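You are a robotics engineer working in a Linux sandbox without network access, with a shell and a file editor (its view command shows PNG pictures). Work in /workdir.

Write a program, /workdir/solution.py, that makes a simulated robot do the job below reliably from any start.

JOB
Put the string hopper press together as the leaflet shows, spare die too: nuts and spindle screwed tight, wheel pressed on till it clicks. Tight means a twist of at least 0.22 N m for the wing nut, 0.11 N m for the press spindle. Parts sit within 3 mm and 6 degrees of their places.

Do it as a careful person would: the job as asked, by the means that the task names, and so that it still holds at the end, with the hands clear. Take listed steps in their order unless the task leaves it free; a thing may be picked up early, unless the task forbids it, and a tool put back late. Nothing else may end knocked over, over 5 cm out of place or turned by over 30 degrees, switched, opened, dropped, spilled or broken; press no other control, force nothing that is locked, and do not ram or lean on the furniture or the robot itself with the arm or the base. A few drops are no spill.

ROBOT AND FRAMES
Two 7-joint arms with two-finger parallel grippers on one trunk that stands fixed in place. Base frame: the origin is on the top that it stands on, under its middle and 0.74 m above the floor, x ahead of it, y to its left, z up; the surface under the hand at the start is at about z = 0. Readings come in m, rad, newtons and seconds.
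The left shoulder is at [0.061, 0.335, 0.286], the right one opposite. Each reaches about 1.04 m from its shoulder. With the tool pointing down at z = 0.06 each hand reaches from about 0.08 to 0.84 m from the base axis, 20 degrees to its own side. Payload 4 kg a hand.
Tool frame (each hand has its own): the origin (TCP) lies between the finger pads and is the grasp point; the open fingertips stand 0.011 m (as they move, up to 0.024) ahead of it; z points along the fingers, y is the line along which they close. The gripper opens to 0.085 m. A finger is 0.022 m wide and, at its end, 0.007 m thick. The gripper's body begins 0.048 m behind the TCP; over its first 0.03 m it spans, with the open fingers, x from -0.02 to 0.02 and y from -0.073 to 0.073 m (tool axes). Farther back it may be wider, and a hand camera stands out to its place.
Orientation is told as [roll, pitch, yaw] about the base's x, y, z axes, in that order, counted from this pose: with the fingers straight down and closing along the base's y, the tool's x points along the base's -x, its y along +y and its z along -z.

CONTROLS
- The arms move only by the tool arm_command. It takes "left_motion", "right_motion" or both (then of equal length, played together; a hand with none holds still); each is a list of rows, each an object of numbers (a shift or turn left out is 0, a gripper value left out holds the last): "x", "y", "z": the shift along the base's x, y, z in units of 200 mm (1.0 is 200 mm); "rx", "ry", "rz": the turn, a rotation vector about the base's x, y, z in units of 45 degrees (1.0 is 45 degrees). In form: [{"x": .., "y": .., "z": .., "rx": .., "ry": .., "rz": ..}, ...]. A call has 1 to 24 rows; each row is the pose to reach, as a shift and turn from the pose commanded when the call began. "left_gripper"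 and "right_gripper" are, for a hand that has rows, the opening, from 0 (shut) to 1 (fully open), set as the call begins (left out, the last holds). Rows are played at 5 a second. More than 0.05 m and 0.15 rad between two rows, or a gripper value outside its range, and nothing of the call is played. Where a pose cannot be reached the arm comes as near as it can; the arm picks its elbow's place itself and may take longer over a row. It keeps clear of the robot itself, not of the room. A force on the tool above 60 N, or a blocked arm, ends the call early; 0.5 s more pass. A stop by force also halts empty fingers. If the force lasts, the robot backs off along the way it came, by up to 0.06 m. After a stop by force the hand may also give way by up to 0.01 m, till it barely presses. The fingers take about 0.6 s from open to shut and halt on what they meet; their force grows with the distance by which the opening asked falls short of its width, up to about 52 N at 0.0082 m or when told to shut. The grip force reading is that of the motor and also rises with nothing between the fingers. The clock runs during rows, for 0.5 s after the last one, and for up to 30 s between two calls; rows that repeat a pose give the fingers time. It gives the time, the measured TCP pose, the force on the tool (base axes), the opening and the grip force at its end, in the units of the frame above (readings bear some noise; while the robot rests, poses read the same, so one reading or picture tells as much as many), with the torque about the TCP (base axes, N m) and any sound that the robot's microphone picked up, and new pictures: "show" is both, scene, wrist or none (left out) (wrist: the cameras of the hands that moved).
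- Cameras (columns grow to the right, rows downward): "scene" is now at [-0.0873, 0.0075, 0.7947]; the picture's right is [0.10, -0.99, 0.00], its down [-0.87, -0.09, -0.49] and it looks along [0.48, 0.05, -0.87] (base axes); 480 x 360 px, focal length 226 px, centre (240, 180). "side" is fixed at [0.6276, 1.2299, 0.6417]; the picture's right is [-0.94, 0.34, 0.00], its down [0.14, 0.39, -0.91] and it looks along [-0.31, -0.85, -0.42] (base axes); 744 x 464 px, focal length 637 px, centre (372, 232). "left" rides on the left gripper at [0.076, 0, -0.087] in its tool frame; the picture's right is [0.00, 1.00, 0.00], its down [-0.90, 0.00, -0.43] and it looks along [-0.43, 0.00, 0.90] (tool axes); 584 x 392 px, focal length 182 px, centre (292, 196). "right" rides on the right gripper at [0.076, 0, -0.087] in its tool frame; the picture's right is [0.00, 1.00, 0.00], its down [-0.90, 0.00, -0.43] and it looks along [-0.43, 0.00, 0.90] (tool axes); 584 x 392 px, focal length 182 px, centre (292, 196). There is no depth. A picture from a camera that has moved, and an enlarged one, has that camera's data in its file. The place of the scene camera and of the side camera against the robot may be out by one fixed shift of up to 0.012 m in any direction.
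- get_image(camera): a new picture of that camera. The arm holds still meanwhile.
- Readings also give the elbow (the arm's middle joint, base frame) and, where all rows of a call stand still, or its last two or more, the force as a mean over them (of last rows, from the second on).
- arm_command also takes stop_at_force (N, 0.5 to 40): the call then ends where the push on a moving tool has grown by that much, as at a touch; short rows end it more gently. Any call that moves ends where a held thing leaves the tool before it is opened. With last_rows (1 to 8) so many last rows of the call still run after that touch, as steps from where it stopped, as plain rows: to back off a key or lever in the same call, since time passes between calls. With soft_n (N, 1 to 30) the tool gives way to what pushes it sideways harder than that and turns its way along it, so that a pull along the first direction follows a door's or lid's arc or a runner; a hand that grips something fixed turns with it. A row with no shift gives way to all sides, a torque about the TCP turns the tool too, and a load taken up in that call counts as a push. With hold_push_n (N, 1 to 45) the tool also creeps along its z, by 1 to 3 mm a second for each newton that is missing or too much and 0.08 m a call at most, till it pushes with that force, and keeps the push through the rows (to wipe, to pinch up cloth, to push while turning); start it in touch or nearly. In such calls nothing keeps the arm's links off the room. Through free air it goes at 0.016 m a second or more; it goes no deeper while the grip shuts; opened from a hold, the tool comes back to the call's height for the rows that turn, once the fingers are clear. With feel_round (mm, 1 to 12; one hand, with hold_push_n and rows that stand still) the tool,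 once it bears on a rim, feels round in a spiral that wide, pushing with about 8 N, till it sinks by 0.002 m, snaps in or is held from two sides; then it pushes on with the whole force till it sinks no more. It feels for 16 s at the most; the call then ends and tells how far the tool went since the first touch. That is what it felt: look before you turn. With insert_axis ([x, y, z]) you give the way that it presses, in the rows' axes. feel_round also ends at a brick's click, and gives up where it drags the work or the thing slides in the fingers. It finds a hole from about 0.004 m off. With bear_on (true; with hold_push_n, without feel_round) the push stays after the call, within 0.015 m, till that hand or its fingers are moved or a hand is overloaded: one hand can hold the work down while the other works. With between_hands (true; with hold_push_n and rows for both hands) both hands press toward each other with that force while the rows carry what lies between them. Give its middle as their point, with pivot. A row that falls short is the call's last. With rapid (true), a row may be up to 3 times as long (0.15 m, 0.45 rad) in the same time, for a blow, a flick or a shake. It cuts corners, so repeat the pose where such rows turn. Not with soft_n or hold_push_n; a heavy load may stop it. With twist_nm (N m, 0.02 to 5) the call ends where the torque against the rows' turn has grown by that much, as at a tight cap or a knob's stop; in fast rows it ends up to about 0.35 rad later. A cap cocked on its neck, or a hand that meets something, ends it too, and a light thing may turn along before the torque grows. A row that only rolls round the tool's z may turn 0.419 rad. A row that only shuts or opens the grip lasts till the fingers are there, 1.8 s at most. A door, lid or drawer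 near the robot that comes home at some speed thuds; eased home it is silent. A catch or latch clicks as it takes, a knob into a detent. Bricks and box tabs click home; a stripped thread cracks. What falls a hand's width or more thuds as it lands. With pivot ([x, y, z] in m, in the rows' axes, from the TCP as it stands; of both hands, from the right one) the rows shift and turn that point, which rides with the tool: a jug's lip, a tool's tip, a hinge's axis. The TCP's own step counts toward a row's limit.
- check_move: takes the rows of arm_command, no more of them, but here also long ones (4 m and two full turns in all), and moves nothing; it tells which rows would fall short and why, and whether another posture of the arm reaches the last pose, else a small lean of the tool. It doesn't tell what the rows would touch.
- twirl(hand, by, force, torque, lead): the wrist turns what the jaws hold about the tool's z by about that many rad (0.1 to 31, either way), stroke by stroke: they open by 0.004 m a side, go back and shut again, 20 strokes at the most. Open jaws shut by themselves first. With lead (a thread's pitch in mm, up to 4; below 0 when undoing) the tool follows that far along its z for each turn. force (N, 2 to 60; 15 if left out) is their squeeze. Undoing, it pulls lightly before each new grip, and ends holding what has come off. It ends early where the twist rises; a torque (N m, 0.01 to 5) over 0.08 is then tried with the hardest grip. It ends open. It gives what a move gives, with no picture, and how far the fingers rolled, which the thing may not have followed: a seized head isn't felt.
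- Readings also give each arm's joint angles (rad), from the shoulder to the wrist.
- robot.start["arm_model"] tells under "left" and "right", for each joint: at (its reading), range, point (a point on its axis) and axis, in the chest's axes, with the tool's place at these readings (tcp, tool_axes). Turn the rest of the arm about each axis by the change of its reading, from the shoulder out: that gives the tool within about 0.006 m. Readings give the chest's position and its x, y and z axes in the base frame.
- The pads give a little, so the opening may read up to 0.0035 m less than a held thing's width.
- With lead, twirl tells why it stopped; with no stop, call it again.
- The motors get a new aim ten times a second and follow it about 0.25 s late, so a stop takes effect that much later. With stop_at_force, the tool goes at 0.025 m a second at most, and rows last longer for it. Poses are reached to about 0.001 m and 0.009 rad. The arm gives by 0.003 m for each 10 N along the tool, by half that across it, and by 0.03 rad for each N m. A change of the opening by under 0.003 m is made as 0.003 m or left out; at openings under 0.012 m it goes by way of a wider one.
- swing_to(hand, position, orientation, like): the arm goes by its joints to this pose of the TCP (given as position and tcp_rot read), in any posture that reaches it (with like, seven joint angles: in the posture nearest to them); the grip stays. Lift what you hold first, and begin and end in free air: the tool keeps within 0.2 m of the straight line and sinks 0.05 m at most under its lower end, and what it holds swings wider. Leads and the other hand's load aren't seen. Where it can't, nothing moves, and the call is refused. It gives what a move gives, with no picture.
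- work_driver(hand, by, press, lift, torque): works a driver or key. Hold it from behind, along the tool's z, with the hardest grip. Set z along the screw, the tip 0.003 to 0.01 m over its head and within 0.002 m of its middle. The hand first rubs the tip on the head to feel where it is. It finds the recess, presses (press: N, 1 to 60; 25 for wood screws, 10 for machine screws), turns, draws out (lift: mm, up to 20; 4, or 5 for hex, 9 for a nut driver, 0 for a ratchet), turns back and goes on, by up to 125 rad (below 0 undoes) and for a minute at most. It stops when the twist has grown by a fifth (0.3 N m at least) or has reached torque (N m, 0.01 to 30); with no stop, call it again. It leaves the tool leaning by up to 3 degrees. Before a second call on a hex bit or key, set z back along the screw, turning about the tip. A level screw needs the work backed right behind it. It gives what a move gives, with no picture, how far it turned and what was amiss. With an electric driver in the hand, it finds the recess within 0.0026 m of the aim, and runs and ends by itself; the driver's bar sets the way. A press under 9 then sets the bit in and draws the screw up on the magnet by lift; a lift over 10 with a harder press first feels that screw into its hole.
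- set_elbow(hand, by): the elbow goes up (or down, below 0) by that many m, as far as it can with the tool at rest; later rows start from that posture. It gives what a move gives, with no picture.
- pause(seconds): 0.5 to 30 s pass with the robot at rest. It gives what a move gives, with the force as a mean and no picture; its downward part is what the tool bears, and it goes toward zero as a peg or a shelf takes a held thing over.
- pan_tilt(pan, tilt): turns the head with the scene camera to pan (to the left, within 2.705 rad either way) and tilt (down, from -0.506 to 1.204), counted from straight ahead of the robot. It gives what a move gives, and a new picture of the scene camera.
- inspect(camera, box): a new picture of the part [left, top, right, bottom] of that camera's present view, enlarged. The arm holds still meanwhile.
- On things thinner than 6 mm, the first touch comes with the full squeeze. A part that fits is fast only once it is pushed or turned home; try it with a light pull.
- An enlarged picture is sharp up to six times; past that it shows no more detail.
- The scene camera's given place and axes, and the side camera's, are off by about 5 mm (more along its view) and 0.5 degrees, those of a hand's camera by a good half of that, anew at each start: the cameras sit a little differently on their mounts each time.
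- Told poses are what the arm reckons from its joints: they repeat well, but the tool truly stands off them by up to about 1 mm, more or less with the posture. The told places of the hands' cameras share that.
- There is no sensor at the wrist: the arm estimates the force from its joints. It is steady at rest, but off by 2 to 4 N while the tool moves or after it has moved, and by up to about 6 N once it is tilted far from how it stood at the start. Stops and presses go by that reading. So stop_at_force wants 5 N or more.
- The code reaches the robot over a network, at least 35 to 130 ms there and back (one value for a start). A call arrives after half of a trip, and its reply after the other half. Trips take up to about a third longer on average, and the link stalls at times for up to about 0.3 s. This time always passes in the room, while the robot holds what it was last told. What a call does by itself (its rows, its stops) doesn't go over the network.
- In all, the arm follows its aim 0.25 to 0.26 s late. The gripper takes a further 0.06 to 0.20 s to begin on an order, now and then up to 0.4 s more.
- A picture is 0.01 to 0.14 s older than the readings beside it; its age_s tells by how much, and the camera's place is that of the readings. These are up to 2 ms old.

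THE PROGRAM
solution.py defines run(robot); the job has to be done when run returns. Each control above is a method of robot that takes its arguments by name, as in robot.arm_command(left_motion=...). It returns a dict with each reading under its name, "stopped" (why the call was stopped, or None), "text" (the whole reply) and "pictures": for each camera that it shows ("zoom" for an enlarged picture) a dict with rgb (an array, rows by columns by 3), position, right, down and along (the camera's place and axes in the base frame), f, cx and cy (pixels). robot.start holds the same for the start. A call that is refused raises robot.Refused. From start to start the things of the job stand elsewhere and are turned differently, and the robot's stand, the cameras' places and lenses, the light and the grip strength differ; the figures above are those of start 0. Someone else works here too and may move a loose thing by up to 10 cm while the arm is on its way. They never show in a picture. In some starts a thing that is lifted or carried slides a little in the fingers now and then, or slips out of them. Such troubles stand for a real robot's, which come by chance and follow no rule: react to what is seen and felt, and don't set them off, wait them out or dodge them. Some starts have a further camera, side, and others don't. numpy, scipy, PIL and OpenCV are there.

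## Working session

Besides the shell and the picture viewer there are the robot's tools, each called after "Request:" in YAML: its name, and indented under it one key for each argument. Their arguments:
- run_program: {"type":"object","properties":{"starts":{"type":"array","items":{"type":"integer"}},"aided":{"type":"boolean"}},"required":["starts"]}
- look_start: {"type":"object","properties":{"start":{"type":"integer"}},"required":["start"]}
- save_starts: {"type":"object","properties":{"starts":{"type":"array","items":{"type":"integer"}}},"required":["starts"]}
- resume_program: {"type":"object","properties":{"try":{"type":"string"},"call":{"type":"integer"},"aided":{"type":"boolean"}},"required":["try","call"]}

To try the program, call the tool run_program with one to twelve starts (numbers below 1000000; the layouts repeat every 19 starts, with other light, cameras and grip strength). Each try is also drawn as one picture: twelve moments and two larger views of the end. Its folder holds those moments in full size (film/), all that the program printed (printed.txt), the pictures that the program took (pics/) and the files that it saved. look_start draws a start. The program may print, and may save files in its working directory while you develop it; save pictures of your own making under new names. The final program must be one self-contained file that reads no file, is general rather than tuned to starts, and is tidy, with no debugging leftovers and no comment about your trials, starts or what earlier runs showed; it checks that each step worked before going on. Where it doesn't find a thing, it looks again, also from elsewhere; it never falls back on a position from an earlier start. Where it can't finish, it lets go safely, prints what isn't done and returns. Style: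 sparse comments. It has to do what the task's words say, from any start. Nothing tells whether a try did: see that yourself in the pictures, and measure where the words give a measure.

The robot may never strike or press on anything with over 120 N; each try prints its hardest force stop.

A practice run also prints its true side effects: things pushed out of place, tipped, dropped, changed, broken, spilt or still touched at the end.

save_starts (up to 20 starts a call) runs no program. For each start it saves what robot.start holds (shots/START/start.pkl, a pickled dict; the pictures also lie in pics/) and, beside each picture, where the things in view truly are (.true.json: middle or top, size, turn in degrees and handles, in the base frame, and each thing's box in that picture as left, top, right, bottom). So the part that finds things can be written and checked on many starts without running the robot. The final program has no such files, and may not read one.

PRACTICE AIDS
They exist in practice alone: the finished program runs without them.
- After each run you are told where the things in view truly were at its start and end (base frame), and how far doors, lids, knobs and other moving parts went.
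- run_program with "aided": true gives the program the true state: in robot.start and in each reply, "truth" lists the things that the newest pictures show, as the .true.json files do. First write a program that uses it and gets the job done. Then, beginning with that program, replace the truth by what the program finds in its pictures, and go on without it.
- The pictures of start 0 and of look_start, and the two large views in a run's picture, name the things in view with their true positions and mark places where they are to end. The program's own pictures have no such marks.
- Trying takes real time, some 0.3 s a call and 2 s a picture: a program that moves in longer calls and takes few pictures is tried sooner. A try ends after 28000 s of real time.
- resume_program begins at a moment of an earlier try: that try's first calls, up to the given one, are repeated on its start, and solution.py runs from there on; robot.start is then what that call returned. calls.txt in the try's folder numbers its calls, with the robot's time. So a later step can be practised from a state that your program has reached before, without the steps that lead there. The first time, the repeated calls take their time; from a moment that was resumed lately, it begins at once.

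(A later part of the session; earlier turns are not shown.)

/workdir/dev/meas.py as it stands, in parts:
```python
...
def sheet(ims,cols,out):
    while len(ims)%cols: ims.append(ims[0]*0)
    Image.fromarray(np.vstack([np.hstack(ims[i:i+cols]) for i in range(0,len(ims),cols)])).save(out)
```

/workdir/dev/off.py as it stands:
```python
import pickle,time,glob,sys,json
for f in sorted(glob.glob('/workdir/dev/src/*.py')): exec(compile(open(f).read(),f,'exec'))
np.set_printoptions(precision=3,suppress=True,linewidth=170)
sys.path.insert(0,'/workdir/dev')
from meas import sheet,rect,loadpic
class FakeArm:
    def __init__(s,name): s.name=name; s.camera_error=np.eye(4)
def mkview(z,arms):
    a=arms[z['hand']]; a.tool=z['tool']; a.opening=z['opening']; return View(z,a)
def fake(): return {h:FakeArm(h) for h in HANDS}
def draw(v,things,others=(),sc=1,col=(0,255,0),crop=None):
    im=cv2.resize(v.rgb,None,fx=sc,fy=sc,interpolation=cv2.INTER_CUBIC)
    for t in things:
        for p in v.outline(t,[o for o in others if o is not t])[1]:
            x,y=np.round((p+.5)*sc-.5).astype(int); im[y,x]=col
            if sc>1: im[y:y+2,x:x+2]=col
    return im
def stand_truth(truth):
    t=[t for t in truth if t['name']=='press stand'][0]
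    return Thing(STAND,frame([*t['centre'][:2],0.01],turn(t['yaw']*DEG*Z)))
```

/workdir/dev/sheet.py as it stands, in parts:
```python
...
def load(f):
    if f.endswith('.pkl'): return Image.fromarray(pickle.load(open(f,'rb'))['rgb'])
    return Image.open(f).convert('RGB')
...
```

Request:
run_program:
  starts: [2,6]
  aided: true

```text
start 2: the program ran to its end; ended at 46 s after 33 calls; force stops 0; side effects: none; picture: runs/008_start2/film.png
truly, at the start (base frame, m): press stand middle [0.36, -0.035, 0.101], turned -90.0 degrees; steel catch dish middle [0.533, 0.375, 0.02], turned 56.0 degrees; short spacer middle [0.269, 0.329, 0.03], turned 72.0 degrees; long spacer middle [0.223, 0.328, 0.05], turned -178.0 degrees; short spacer middle [0.233, -0.029, 0.03], turned 53.0 degrees; long spacer middle [0.216, 0.286, 0.05], turned 62.0 degrees; barrel bracket middle [0.475, -0.325, 0.028], turned -90.0 degrees; brass noodle die middle [0.147, 0.097, 0.009], turned -171.0 degrees; copper star die middle [0.355, 0.326, 0.019], turned 69.0 degrees; brass barrel middle [0.485, 0.239, 0.041], turned -64.0 degrees; wooden piston middle [0.395, 0.137, 0.036], turned -117.0 degrees; top bridge middle [0.385, -0.325, 0.03], turned -90.0 degrees; wing nut middle [0.235, -0.258, 0.019], turned -23.0 degrees; wing nut middle [0.321, -0.39, 0.019], turned 31.0 degrees; press spindle middle [0.304, -0.286, 0.025], turned 5.0 degrees; black hand wheel middle [0.182, -0.148, 0.017], turned 71.0 degrees
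truly, at the end (base frame, m): press stand middle [0.36, -0.035, 0.101], turned -90.0 degrees; steel catch dish middle [0.533, 0.375, 0.02], turned 56.0 degrees; short spacer middle [0.269, 0.329, 0.03], turned 72.0 degrees; long spacer middle [0.223, 0.328, 0.05], turned -178.0 degrees; short spacer middle [0.233, -0.029, 0.03], turned 53.0 degrees; long spacer middle [0.216, 0.286, 0.05], turned 62.0 degrees; barrel bracket middle [0.475, -0.325, 0.028], turned -90.0 degrees; brass noodle die middle [0.147, 0.097, 0.009], turned -171.0 degrees; copper star die middle [0.355, 0.326, 0.019], turned 69.0 degrees; brass barrel middle [0.485, 0.239, 0.041], turned -64.0 degrees; wooden piston middle [0.395, 0.137, 0.036], turned -117.0 degrees; top bridge middle [0.385, -0.325, 0.03], turned -90.0 degrees; wing nut middle [0.235, -0.258, 0.019], turned -23.0 degrees; wing nut middle [0.321, -0.39, 0.019], turned 31.0 degrees; press spindle middle [0.304, -0.286, 0.025], turned 5.0 degrees; black hand wheel middle [0.182, -0.148, 0.017], turned 71.0 degrees

start 6: the program ran to its end; ended at 49 s after 32 calls; force stops 0; side effects: none; picture: runs/008_start6/film.png
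truly, at the start (base frame, m): press stand middle [0.356, 0.071, 0.101], turned -90.0 degrees; steel catch dish middle [0.504, 0.516, 0.019], turned -106.0 degrees; short spacer middle [0.268, 0.336, 0.03], turned -132.0 degrees; long spacer middle [0.267, 0.249, 0.05], turned 148.0 degrees; short spacer middle [0.2, 0.135, 0.03], turned -29.0 degrees; long spacer middle [0.314, 0.402, 0.05], turned 170.0 degrees; barrel bracket middle [0.47, -0.219, 0.028], turned -90.0 degrees; brass noodle die middle [0.218, 0.453, 0.019], turned 85.0 degrees; copper star die middle [0.328, 0.52, 0.016], turned 64.0 degrees; brass barrel middle [0.511, 0.329, 0.041], turned 143.0 degrees; wooden piston middle [0.4, 0.237, 0.036], turned -76.0 degrees; top bridge middle [0.38, -0.219, 0.03], turned -90.0 degrees; wing nut middle [0.207, 0.06, 0.019], turned 110.0 degrees; wing nut middle [0.255, -0.119, 0.019], turned -56.0 degrees; press spindle middle [0.149, 0.046, 0.015], turned 94.0 degrees; black hand wheel middle [0.234, -0.275, 0.019], turned 116.0 degrees
truly, at the end (base frame, m): press stand middle [0.356, 0.071, 0.101], turned -90.0 degrees; steel catch dish middle [0.504, 0.516, 0.019], turned -106.0 degrees; short spacer middle [0.268, 0.336, 0.03], turned -132.0 degrees; long spacer middle [0.267, 0.249, 0.05], turned 148.0 degrees; short spacer middle [0.2, 0.135, 0.03], turned -29.0 degrees; long spacer middle [0.314, 0.402, 0.05], turned 170.0 degrees; barrel bracket middle [0.47, -0.219, 0.028], turned -90.0 degrees; brass noodle die middle [0.218, 0.453, 0.019], turned 85.0 degrees; copper star die middle [0.328, 0.52, 0.016], turned 64.0 degrees; brass barrel middle [0.511, 0.329, 0.041], turned 143.0 degrees; wooden piston middle [0.4, 0.237, 0.036],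 turned -76.0 degrees; top bridge middle [0.38, -0.219, 0.03], turned -90.0 degrees; wing nut middle [0.207, 0.06, 0.019], turned 110.0 degrees; wing nut middle [0.255, -0.119, 0.019], turned -56.0 degrees; press spindle middle [0.149, 0.046, 0.015], turned 94.0 degrees; black hand wheel middle [0.234, -0.275, 0.019], turned 116.0 degrees
```

```bash
cd /workdir; cat > /tmp/v.py <<'E'
exec(open('dev/off.py').read())
d=pickle.load(open('runs/008_start6/data.pkl','rb'))
print([round(z['f']) for z in d['survey']+d['calib']])
sheet([cv2.resize(z['rgb'],None,fx=.67,fy=.67,interpolation=cv2.INTER_AREA) for z in d['survey']+d['calib']],3,'pics/a.png')
E
python3 /tmp/v.py; cut -c1-150 runs/008_start6/calls.txt | head -40
```

```text
[442, 442, 440, 442, 440, 442, 327, 582, 314, 314, 622, 322]
1 3.2 s swing_to
2 6.8 s swing_to
3 6.9 s inspect
4 9.6 s swing_to
5 9.8 s inspect
6 13.8 s swing_to
7 13.9 s inspect
8 16.9 s swing_to
9 18.3 s swing_to
10 18.5 s inspect
11 20.2 s swing_to
12 20.4 s inspect
13 22.1 s swing_to
14 22.2 s inspect
15 24.1 s swing_to
16 24.3 s inspect
17 26.6 s arm_command
18 27.9 s arm_command
19 28.1 s inspect
20 30.7 s arm_command
21 31.9 s arm_command
22 32.1 s inspect
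23 36.1 s swing_to
24 38.4 s swing_to
25 40.6 s swing_to
26 40.7 s inspect
27 43.2 s arm_command
28 44.5 s arm_command
29 44.6 s inspect
30 47.1 s arm_command
31 48.4 s arm_command
32 48.6 s inspect
```

View /workdir/pics/a.png

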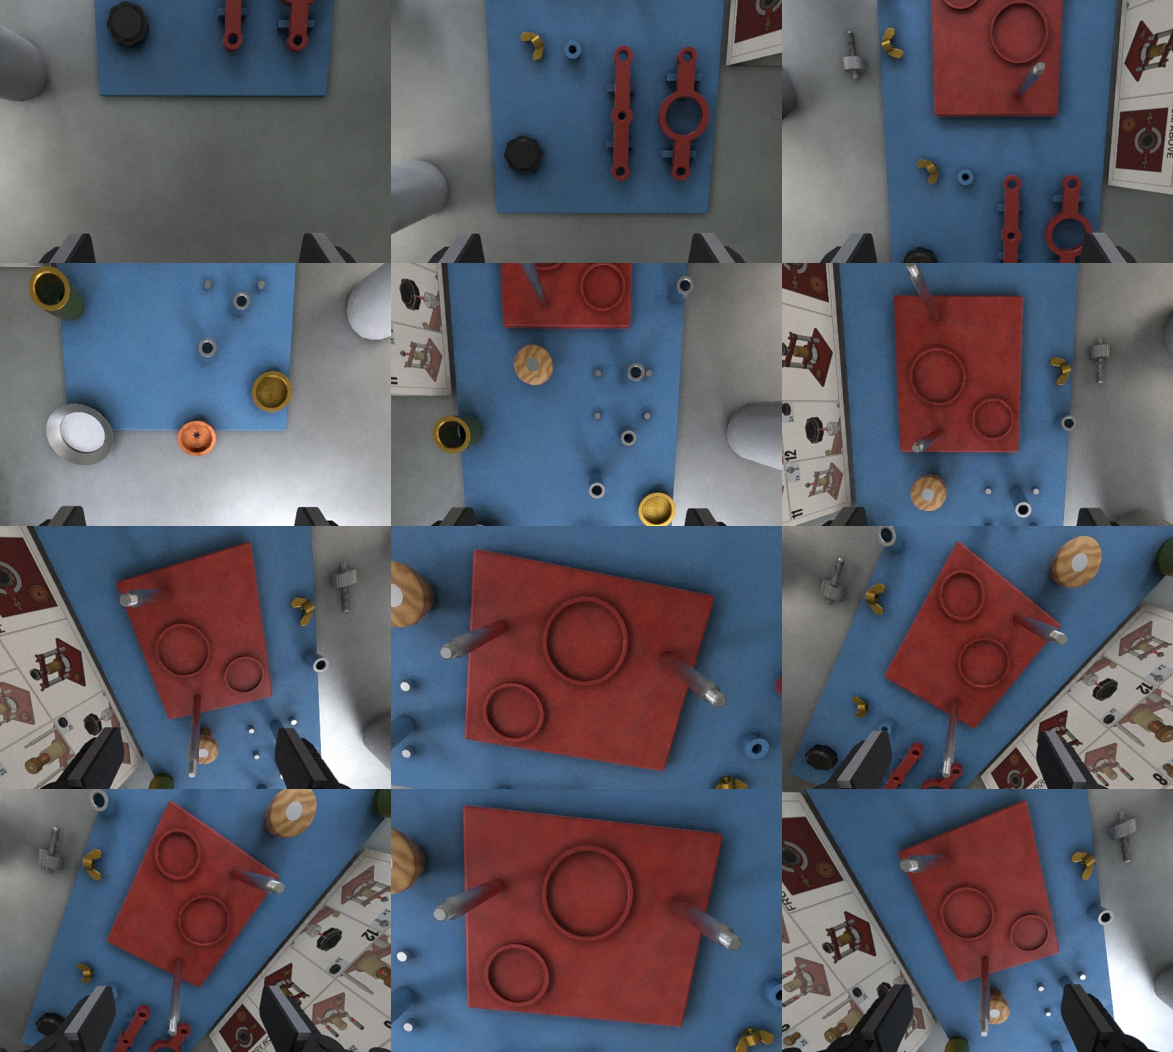

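Request:
run_program:
  starts: [0,22,26,33,34,17]
  aided: true

```text
start 0: the program ran to its end; ended at 46 s after 33 calls; force stops 0; side effects: none; picture: runs/009_start0/film.png
truly, at the start (base frame, m): press stand middle [0.31, 0.015, 0.101], turned -90.0 degrees; steel catch dish middle [0.464, 0.447, 0.02], turned -99.0 degrees; short spacer middle [0.098, 0.084, 0.01], turned 82.0 degrees; long spacer middle [0.18, 0.269, 0.05], turned 3.0 degrees; short spacer middle [0.235, 0.442, 0.03], turned -13.0 degrees; long spacer middle [0.088, -0.067, 0.01], turned -91.0 degrees; barrel bracket middle [0.425, -0.275, 0.028], turned -90.0 degrees; brass noodle die middle [0.169, 0.406, 0.019], turned 12.0 degrees; copper star die middle [0.307, 0.408, 0.019], turned -132.0 degrees; brass barrel middle [0.56, 0.32, 0.025], turned -92.0 degrees; wooden piston middle [0.331, 0.22, 0.036], turned 171.0 degrees; top bridge middle [0.335, -0.275, 0.03], turned -90.0 degrees; wing nut middle [0.215, -0.369, 0.019], turned -102.0 degrees; wing nut middle [0.233, -0.131, 0.019], turned -81.0 degrees; press spindle middle [0.167, 0.012, 0.025], turned 21.0 degrees; black hand wheel middle [0.122, -0.213, 0.015], turned 163.0 degrees
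truly, at the end (base frame, m): press stand middle [0.31, 0.015, 0.101], turned -90.0 degrees; steel catch dish middle [0.464, 0.447, 0.02], turned -99.0 degrees; short spacer middle [0.098, 0.084, 0.01], turned 82.0 degrees; long spacer middle [0.18, 0.269, 0.05], turned 3.0 degrees; short spacer middle [0.235, 0.442, 0.03], turned -13.0 degrees; long spacer middle [0.088, -0.067, 0.01], turned -91.0 degrees; barrel bracket middle [0.425, -0.275, 0.028], turned -90.0 degrees; brass noodle die middle [0.169, 0.406, 0.019], turned 12.0 degrees; copper star die middle [0.307, 0.408, 0.019], turned -132.0 degrees; brass barrel middle [0.56, 0.32, 0.025], turned -92.0 degrees; wooden piston middle [0.331, 0.22, 0.036], turned 171.0 degrees; top bridge middle [0.335, -0.275, 0.03], turned -90.0 degrees; wing nut middle [0.215, -0.369, 0.019], turned -102.0 degrees; wing nut middle [0.233, -0.131, 0.019], turned -81.0 degrees; press spindle middle [0.167, 0.012, 0.025], turned 21.0 degrees; black hand wheel middle [0.122, -0.213, 0.015], turned 163.0 degrees

start 22: the program ran to its end; ended at 46 s after 33 calls; force stops 0; side effects: none; picture: runs/009_start22/film.png
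truly, at the start (base frame, m): press stand middle [0.395, 0.032, 0.101], turned 103.0 degrees; steel catch dish middle [0.448, 0.471, 0.02], turned 103.0 degrees; short spacer middle [0.291, 0.198, 0.03], turned 167.0 degrees; long spacer middle [0.195, 0.156, 0.05], turned -121.0 degrees; short spacer middle [0.245, 0.145, 0.03], turned 73.0 degrees; long spacer middle [0.149, 0.088, 0.01], turned 91.0 degrees; barrel bracket middle [0.475, -0.225, 0.028], turned -90.0 degrees; brass noodle die middle [0.16, 0.381, 0.009], turned -40.0 degrees; copper star die middle [0.367, 0.358, 0.019], turned -147.0 degrees; brass barrel middle [0.492, 0.308, 0.041], turned 101.0 degrees; wooden piston middle [0.387, 0.235, 0.036], turned -78.0 degrees; top bridge middle [0.385, -0.225, 0.03], turned -90.0 degrees; wing nut middle [0.184, 0.004, 0.009], turned 49.0 degrees; wing nut middle [0.224, -0.298, 0.019], turned -1.0 degrees; press spindle middle [0.168, -0.225, 0.015], turned 90.0 degrees; black hand wheel middle [0.316, -0.282, 0.019], turned -132.0 degrees
truly, at the end (base frame, m): press stand middle [0.395, 0.032, 0.101], turned 103.0 degrees; steel catch dish middle [0.448, 0.471, 0.02], turned 103.0 degrees; short spacer middle [0.291, 0.198, 0.03], turned 167.0 degrees; long spacer middle [0.195, 0.156, 0.05], turned -121.0 degrees; short spacer middle [0.245, 0.145, 0.03], turned 73.0 degrees; long spacer middle [0.149, 0.088, 0.01], turned 91.0 degrees; barrel bracket middle [0.475, -0.225, 0.028], turned -90.0 degrees; brass noodle die middle [0.16, 0.381, 0.009], turned -40.0 degrees; copper star die middle [0.367, 0.358, 0.019], turned -147.0 degrees; brass barrel middle [0.492, 0.308, 0.041], turned 101.0 degrees; wooden piston middle [0.387, 0.235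, 0.036], turned -78.0 degrees; top bridge middle [0.385, -0.225, 0.03], turned -90.0 degrees; wing nut middle [0.184, 0.004, 0.009], turned 49.0 degrees; wing nut middle [0.224, -0.298, 0.019], turned -1.0 degrees; press spindle middle [0.168, -0.225, 0.015], turned 90.0 degrees; black hand wheel middle [0.316, -0.282, 0.019], turned -132.0 degrees

start 26: the program ran to its end; ended at 53 s after 33 calls; force stops 0; side effects: none; picture: runs/009_start26/film.png
truly, at the start (base frame, m): press stand middle [0.371, 0.045, 0.101], turned 19.0 degrees; steel catch dish middle [0.361, 0.504, 0.02], turned 77.0 degrees; short spacer middle [0.197, 0.116, 0.03], turned -72.0 degrees; long spacer middle [0.174, 0.397, 0.04], turned 5.0 degrees; short spacer middle [0.196, 0.057, 0.03], turned 16.0 degrees; long spacer middle [0.288, 0.214, 0.05], turned -166.0 degrees; barrel bracket middle [0.475, -0.225, 0.028], turned -90.0 degrees; brass noodle die middle [0.18, 0.234, 0.016], turned 107.0 degrees; copper star die middle [0.35, 0.381, 0.019], turned 8.0 degrees; brass barrel middle [0.488, 0.412, 0.041], turned -115.0 degrees; wooden piston middle [0.379, 0.256, 0.036], turned 30.0 degrees; top bridge middle [0.385, -0.225, 0.03], turned -90.0 degrees; wing nut middle [0.182, -0.103, 0.009], turned 7.0 degrees; wing nut middle [0.267, -0.238, 0.019], turned -147.0 degrees; press spindle middle [0.306, -0.3, 0.025], turned 29.0 degrees; black hand wheel middle [0.151, -0.186, 0.009], turned 58.0 degrees
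truly, at the end (base frame, m): press stand middle [0.371, 0.045, 0.101], turned 19.0 degrees; steel catch dish middle [0.361, 0.504, 0.02], turned 77.0 degrees; short spacer middle [0.197, 0.116, 0.03], turned -72.0 degrees; long spacer middle [0.174, 0.397, 0.04], turned 5.0 degrees; short spacer middle [0.196, 0.057, 0.03], turned 16.0 degrees; long spacer middle [0.288, 0.214, 0.05], turned -166.0 degrees; barrel bracket middle [0.475, -0.225, 0.028], turned -90.0 degrees; brass noodle die middle [0.18, 0.234, 0.016], turned 107.0 degrees; copper star die middle [0.35, 0.381, 0.019], turned 8.0 degrees; brass barrel middle [0.488, 0.412, 0.041], turned -115.0 degrees; wooden piston middle [0.379, 0.256, 0.036], turned 30.0 degrees; top bridge middle [0.385, -0.225, 0.03], turned -90.0 degrees; wing nut middle [0.182, -0.103, 0.009], turned 7.0 degrees; wing nut middle [0.267, -0.238, 0.019], turned -147.0 degrees; press spindle middle [0.306, -0.3, 0.025], turned 29.0 degrees; black hand wheel middle [0.151, -0.186, 0.009], turned 58.0 degrees

start 33: the program ran to its end; ended at 47 s after 33 calls; force stops 0; side effects: none; picture: runs/009_start33/film.png
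truly, at the start (base frame, m): press stand middle [0.36, -0.035, 0.101], turned -90.0 degrees; steel catch dish middle [0.467, 0.385, 0.02], turned 67.0 degrees; short spacer middle [0.152, 0.035, 0.01], turned 85.0 degrees; long spacer middle [0.246, 0.297, 0.05], turned 160.0 degrees; short spacer middle [0.246, -0.207, 0.03], turned -4.0 degrees; long spacer middle [0.221, -0.095, 0.05], turned -32.0 degrees; barrel bracket middle [0.475, -0.325, 0.028], turned -90.0 degrees; brass noodle die middle [0.17, 0.314, 0.015], turned 164.0 degrees; copper star die middle [0.33, 0.409, 0.018], turned -63.0 degrees; brass barrel middle [0.465, 0.225, 0.041], turned -90.0 degrees; wooden piston middle [0.353, 0.183, 0.036], turned 105.0 degrees; top bridge middle [0.385, -0.325, 0.03], turned -90.0 degrees; wing nut middle [0.196, -0.212, 0.019], turned -180.0 degrees; wing nut middle [0.282, -0.28, 0.019], turned 30.0 degrees; press spindle middle [0.186, -0.125, 0.015], turned 97.0 degrees; black hand wheel middle [0.258, -0.404, 0.019], turned -158.0 degrees
truly, at the end (base frame, m): press stand middle [0.36, -0.035, 0.101], turned -90.0 degrees; steel catch dish middle [0.467, 0.385, 0.02], turned 67.0 degrees; short spacer middle [0.152, 0.035, 0.01], turned 85.0 degrees; long spacer middle [0.246, 0.297, 0.05], turned 160.0 degrees; short spacer middle [0.246, -0.207, 0.03], turned -4.0 degrees; long spacer middle [0.221, -0.095, 0.05], turned -32.0 degrees; barrel bracket middle [0.475, -0.325, 0.028], turned -90.0 degrees; brass noodle die middle [0.17, 0.314, 0.015], turned 164.0 degrees; copper star die middle [0.33, 0.409, 0.018], turned -63.0 degrees; brass barrel middle [0.465, 0.225, 0.041], turned -90.0 degrees; wooden piston middle [0.353, 0.183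, 0.036], turned 105.0 degrees; top bridge middle [0.385, -0.325, 0.03], turned -90.0 degrees; wing nut middle [0.196, -0.212, 0.019], turned -180.0 degrees; wing nut middle [0.282, -0.28, 0.019], turned 30.0 degrees; press spindle middle [0.186, -0.125, 0.015], turned 97.0 degrees; black hand wheel middle [0.258, -0.404, 0.019], turned -158.0 degrees

start 34: the program ran to its end; ended at 52 s after 35 calls; force stops 0; side effects: none; picture: runs/009_start34/film.png
truly, at the start (base frame, m): press stand middle [0.36, -0.085, 0.101], turned -90.0 degrees; steel catch dish middle [0.335, 0.366, 0.018], turned 65.0 degrees; short spacer middle [0.145, -0.003, 0.02], turned 154.0 degrees; long spacer middle [0.267, 0.201, 0.05], turned 140.0 degrees; short spacer middle [0.173, 0.254, 0.02], turned -173.0 degrees; long spacer middle [0.285, 0.116, 0.05], turned -172.0 degrees; barrel bracket middle [0.475, -0.375, 0.028], turned -90.0 degrees; brass noodle die middle [0.209, 0.065, 0.019], turned 10.0 degrees; copper star die middle [0.513, 0.263, 0.019], turned 110.0 degrees; brass barrel middle [0.42, 0.173, 0.041], turned 17.0 degrees; wooden piston middle [0.451, 0.07, 0.036], turned 87.0 degrees; top bridge middle [0.385, -0.375, 0.03], turned -90.0 degrees; wing nut middle [0.199, -0.189, 0.019], turned 14.0 degrees; wing nut middle [0.171, -0.312, 0.009], turned -55.0 degrees; press spindle middle [0.23, -0.032, 0.025], turned -36.0 degrees; black hand wheel middle [0.259, -0.316, 0.019], turned -93.0 degrees
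truly, at the end (base frame, m): press stand middle [0.36, -0.085, 0.101], turned -90.0 degrees; steel catch dish middle [0.335, 0.366, 0.018], turned 65.0 degrees; short spacer middle [0.145, -0.003, 0.02], turned 154.0 degrees; long spacer middle [0.267, 0.201, 0.05], turned 140.0 degrees; short spacer middle [0.173, 0.254, 0.02], turned -173.0 degrees; long spacer middle [0.285, 0.116, 0.05], turned -172.0 degrees; barrel bracket middle [0.475, -0.375, 0.028], turned -90.0 degrees; brass noodle die middle [0.209, 0.065, 0.019], turned 10.0 degrees; copper star die middle [0.513, 0.263, 0.019], turned 110.0 degrees; brass barrel middle [0.42, 0.173, 0.041], turned 17.0 degrees; wooden piston middle [0.451, 0.07, 0.036], turned 87.0 degrees; top bridge middle [0.385, -0.375, 0.03], turned -90.0 degrees; wing nut middle [0.199, -0.189, 0.019], turned 14.0 degrees; wing nut middle [0.171, -0.312, 0.009], turned -55.0 degrees; press spindle middle [0.23, -0.032, 0.025], turned -36.0 degrees; black hand wheel middle [0.259, -0.316, 0.019], turned -93.0 degrees

start 17: the program ran to its end; ended at 47 s after 32 calls; force stops 0; side effects: none; picture: runs/009_start17/film.png
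truly, at the start (base frame, m): press stand middle [0.358, 0.065, 0.101], turned -180.0 degrees; steel catch dish middle [0.51, 0.431, 0.02], turned 117.0 degrees; short spacer middle [0.311, 0.493, 0.03], turned 90.0 degrees; long spacer middle [0.146, 0.203, 0.04], turned -135.0 degrees; short spacer middle [0.215, 0.399, 0.03], turned 82.0 degrees; long spacer middle [0.286, 0.212, 0.05], turned -2.0 degrees; barrel bracket middle [0.475, -0.225, 0.028], turned -90.0 degrees; brass noodle die middle [0.231, 0.478, 0.019], turned -162.0 degrees; copper star die middle [0.352, 0.348, 0.019], turned 47.0 degrees; brass barrel middle [0.375, 0.493, 0.041], turned -33.0 degrees; wooden piston middle [0.397, 0.225, 0.036], turned -5.0 degrees; top bridge middle [0.385, -0.225, 0.03], turned -90.0 degrees; wing nut middle [0.161, -0.255, 0.009], turned -6.0 degrees; wing nut middle [0.166, -0.132, 0.009], turned -148.0 degrees; press spindle middle [0.238, -0.061, 0.025], turned -10.0 degrees; black hand wheel middle [0.26, -0.235, 0.019], turned 135.0 degrees
truly, at the end (base frame, m): press stand middle [0.358, 0.065, 0.101], turned -180.0 degrees; steel catch dish middle [0.51, 0.431, 0.02], turned 117.0 degrees; short spacer middle [0.311, 0.493, 0.03], turned 90.0 degrees; long spacer middle [0.146, 0.203, 0.04], turned -135.0 degrees; short spacer middle [0.215, 0.399, 0.03], turned 82.0 degrees; long spacer middle [0.286, 0.212, 0.05], turned -2.0 degrees; barrel bracket middle [0.475, -0.225, 0.028], turned -90.0 degrees; brass noodle die middle [0.231, 0.478, 0.019], turned -162.0 degrees; copper star die middle [0.352, 0.348, 0.019], turned 47.0 degrees; brass barrel middle [0.375, 0.493, 0.041], turned -33.0 degrees; wooden piston middle [0.397, 0.225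, 0.036], turned -5.0 degrees; top bridge middle [0.385, -0.225, 0.03], turned -90.0 degrees; wing nut middle [0.161, -0.255, 0.009], turned -6.0 degrees; wing nut middle [0.166, -0.132, 0.009], turned -148.0 degrees; press spindle middle [0.238, -0.061, 0.025], turned -10.0 degrees; black hand wheel middle [0.26, -0.235, 0.019], turned 135.0 degrees
```

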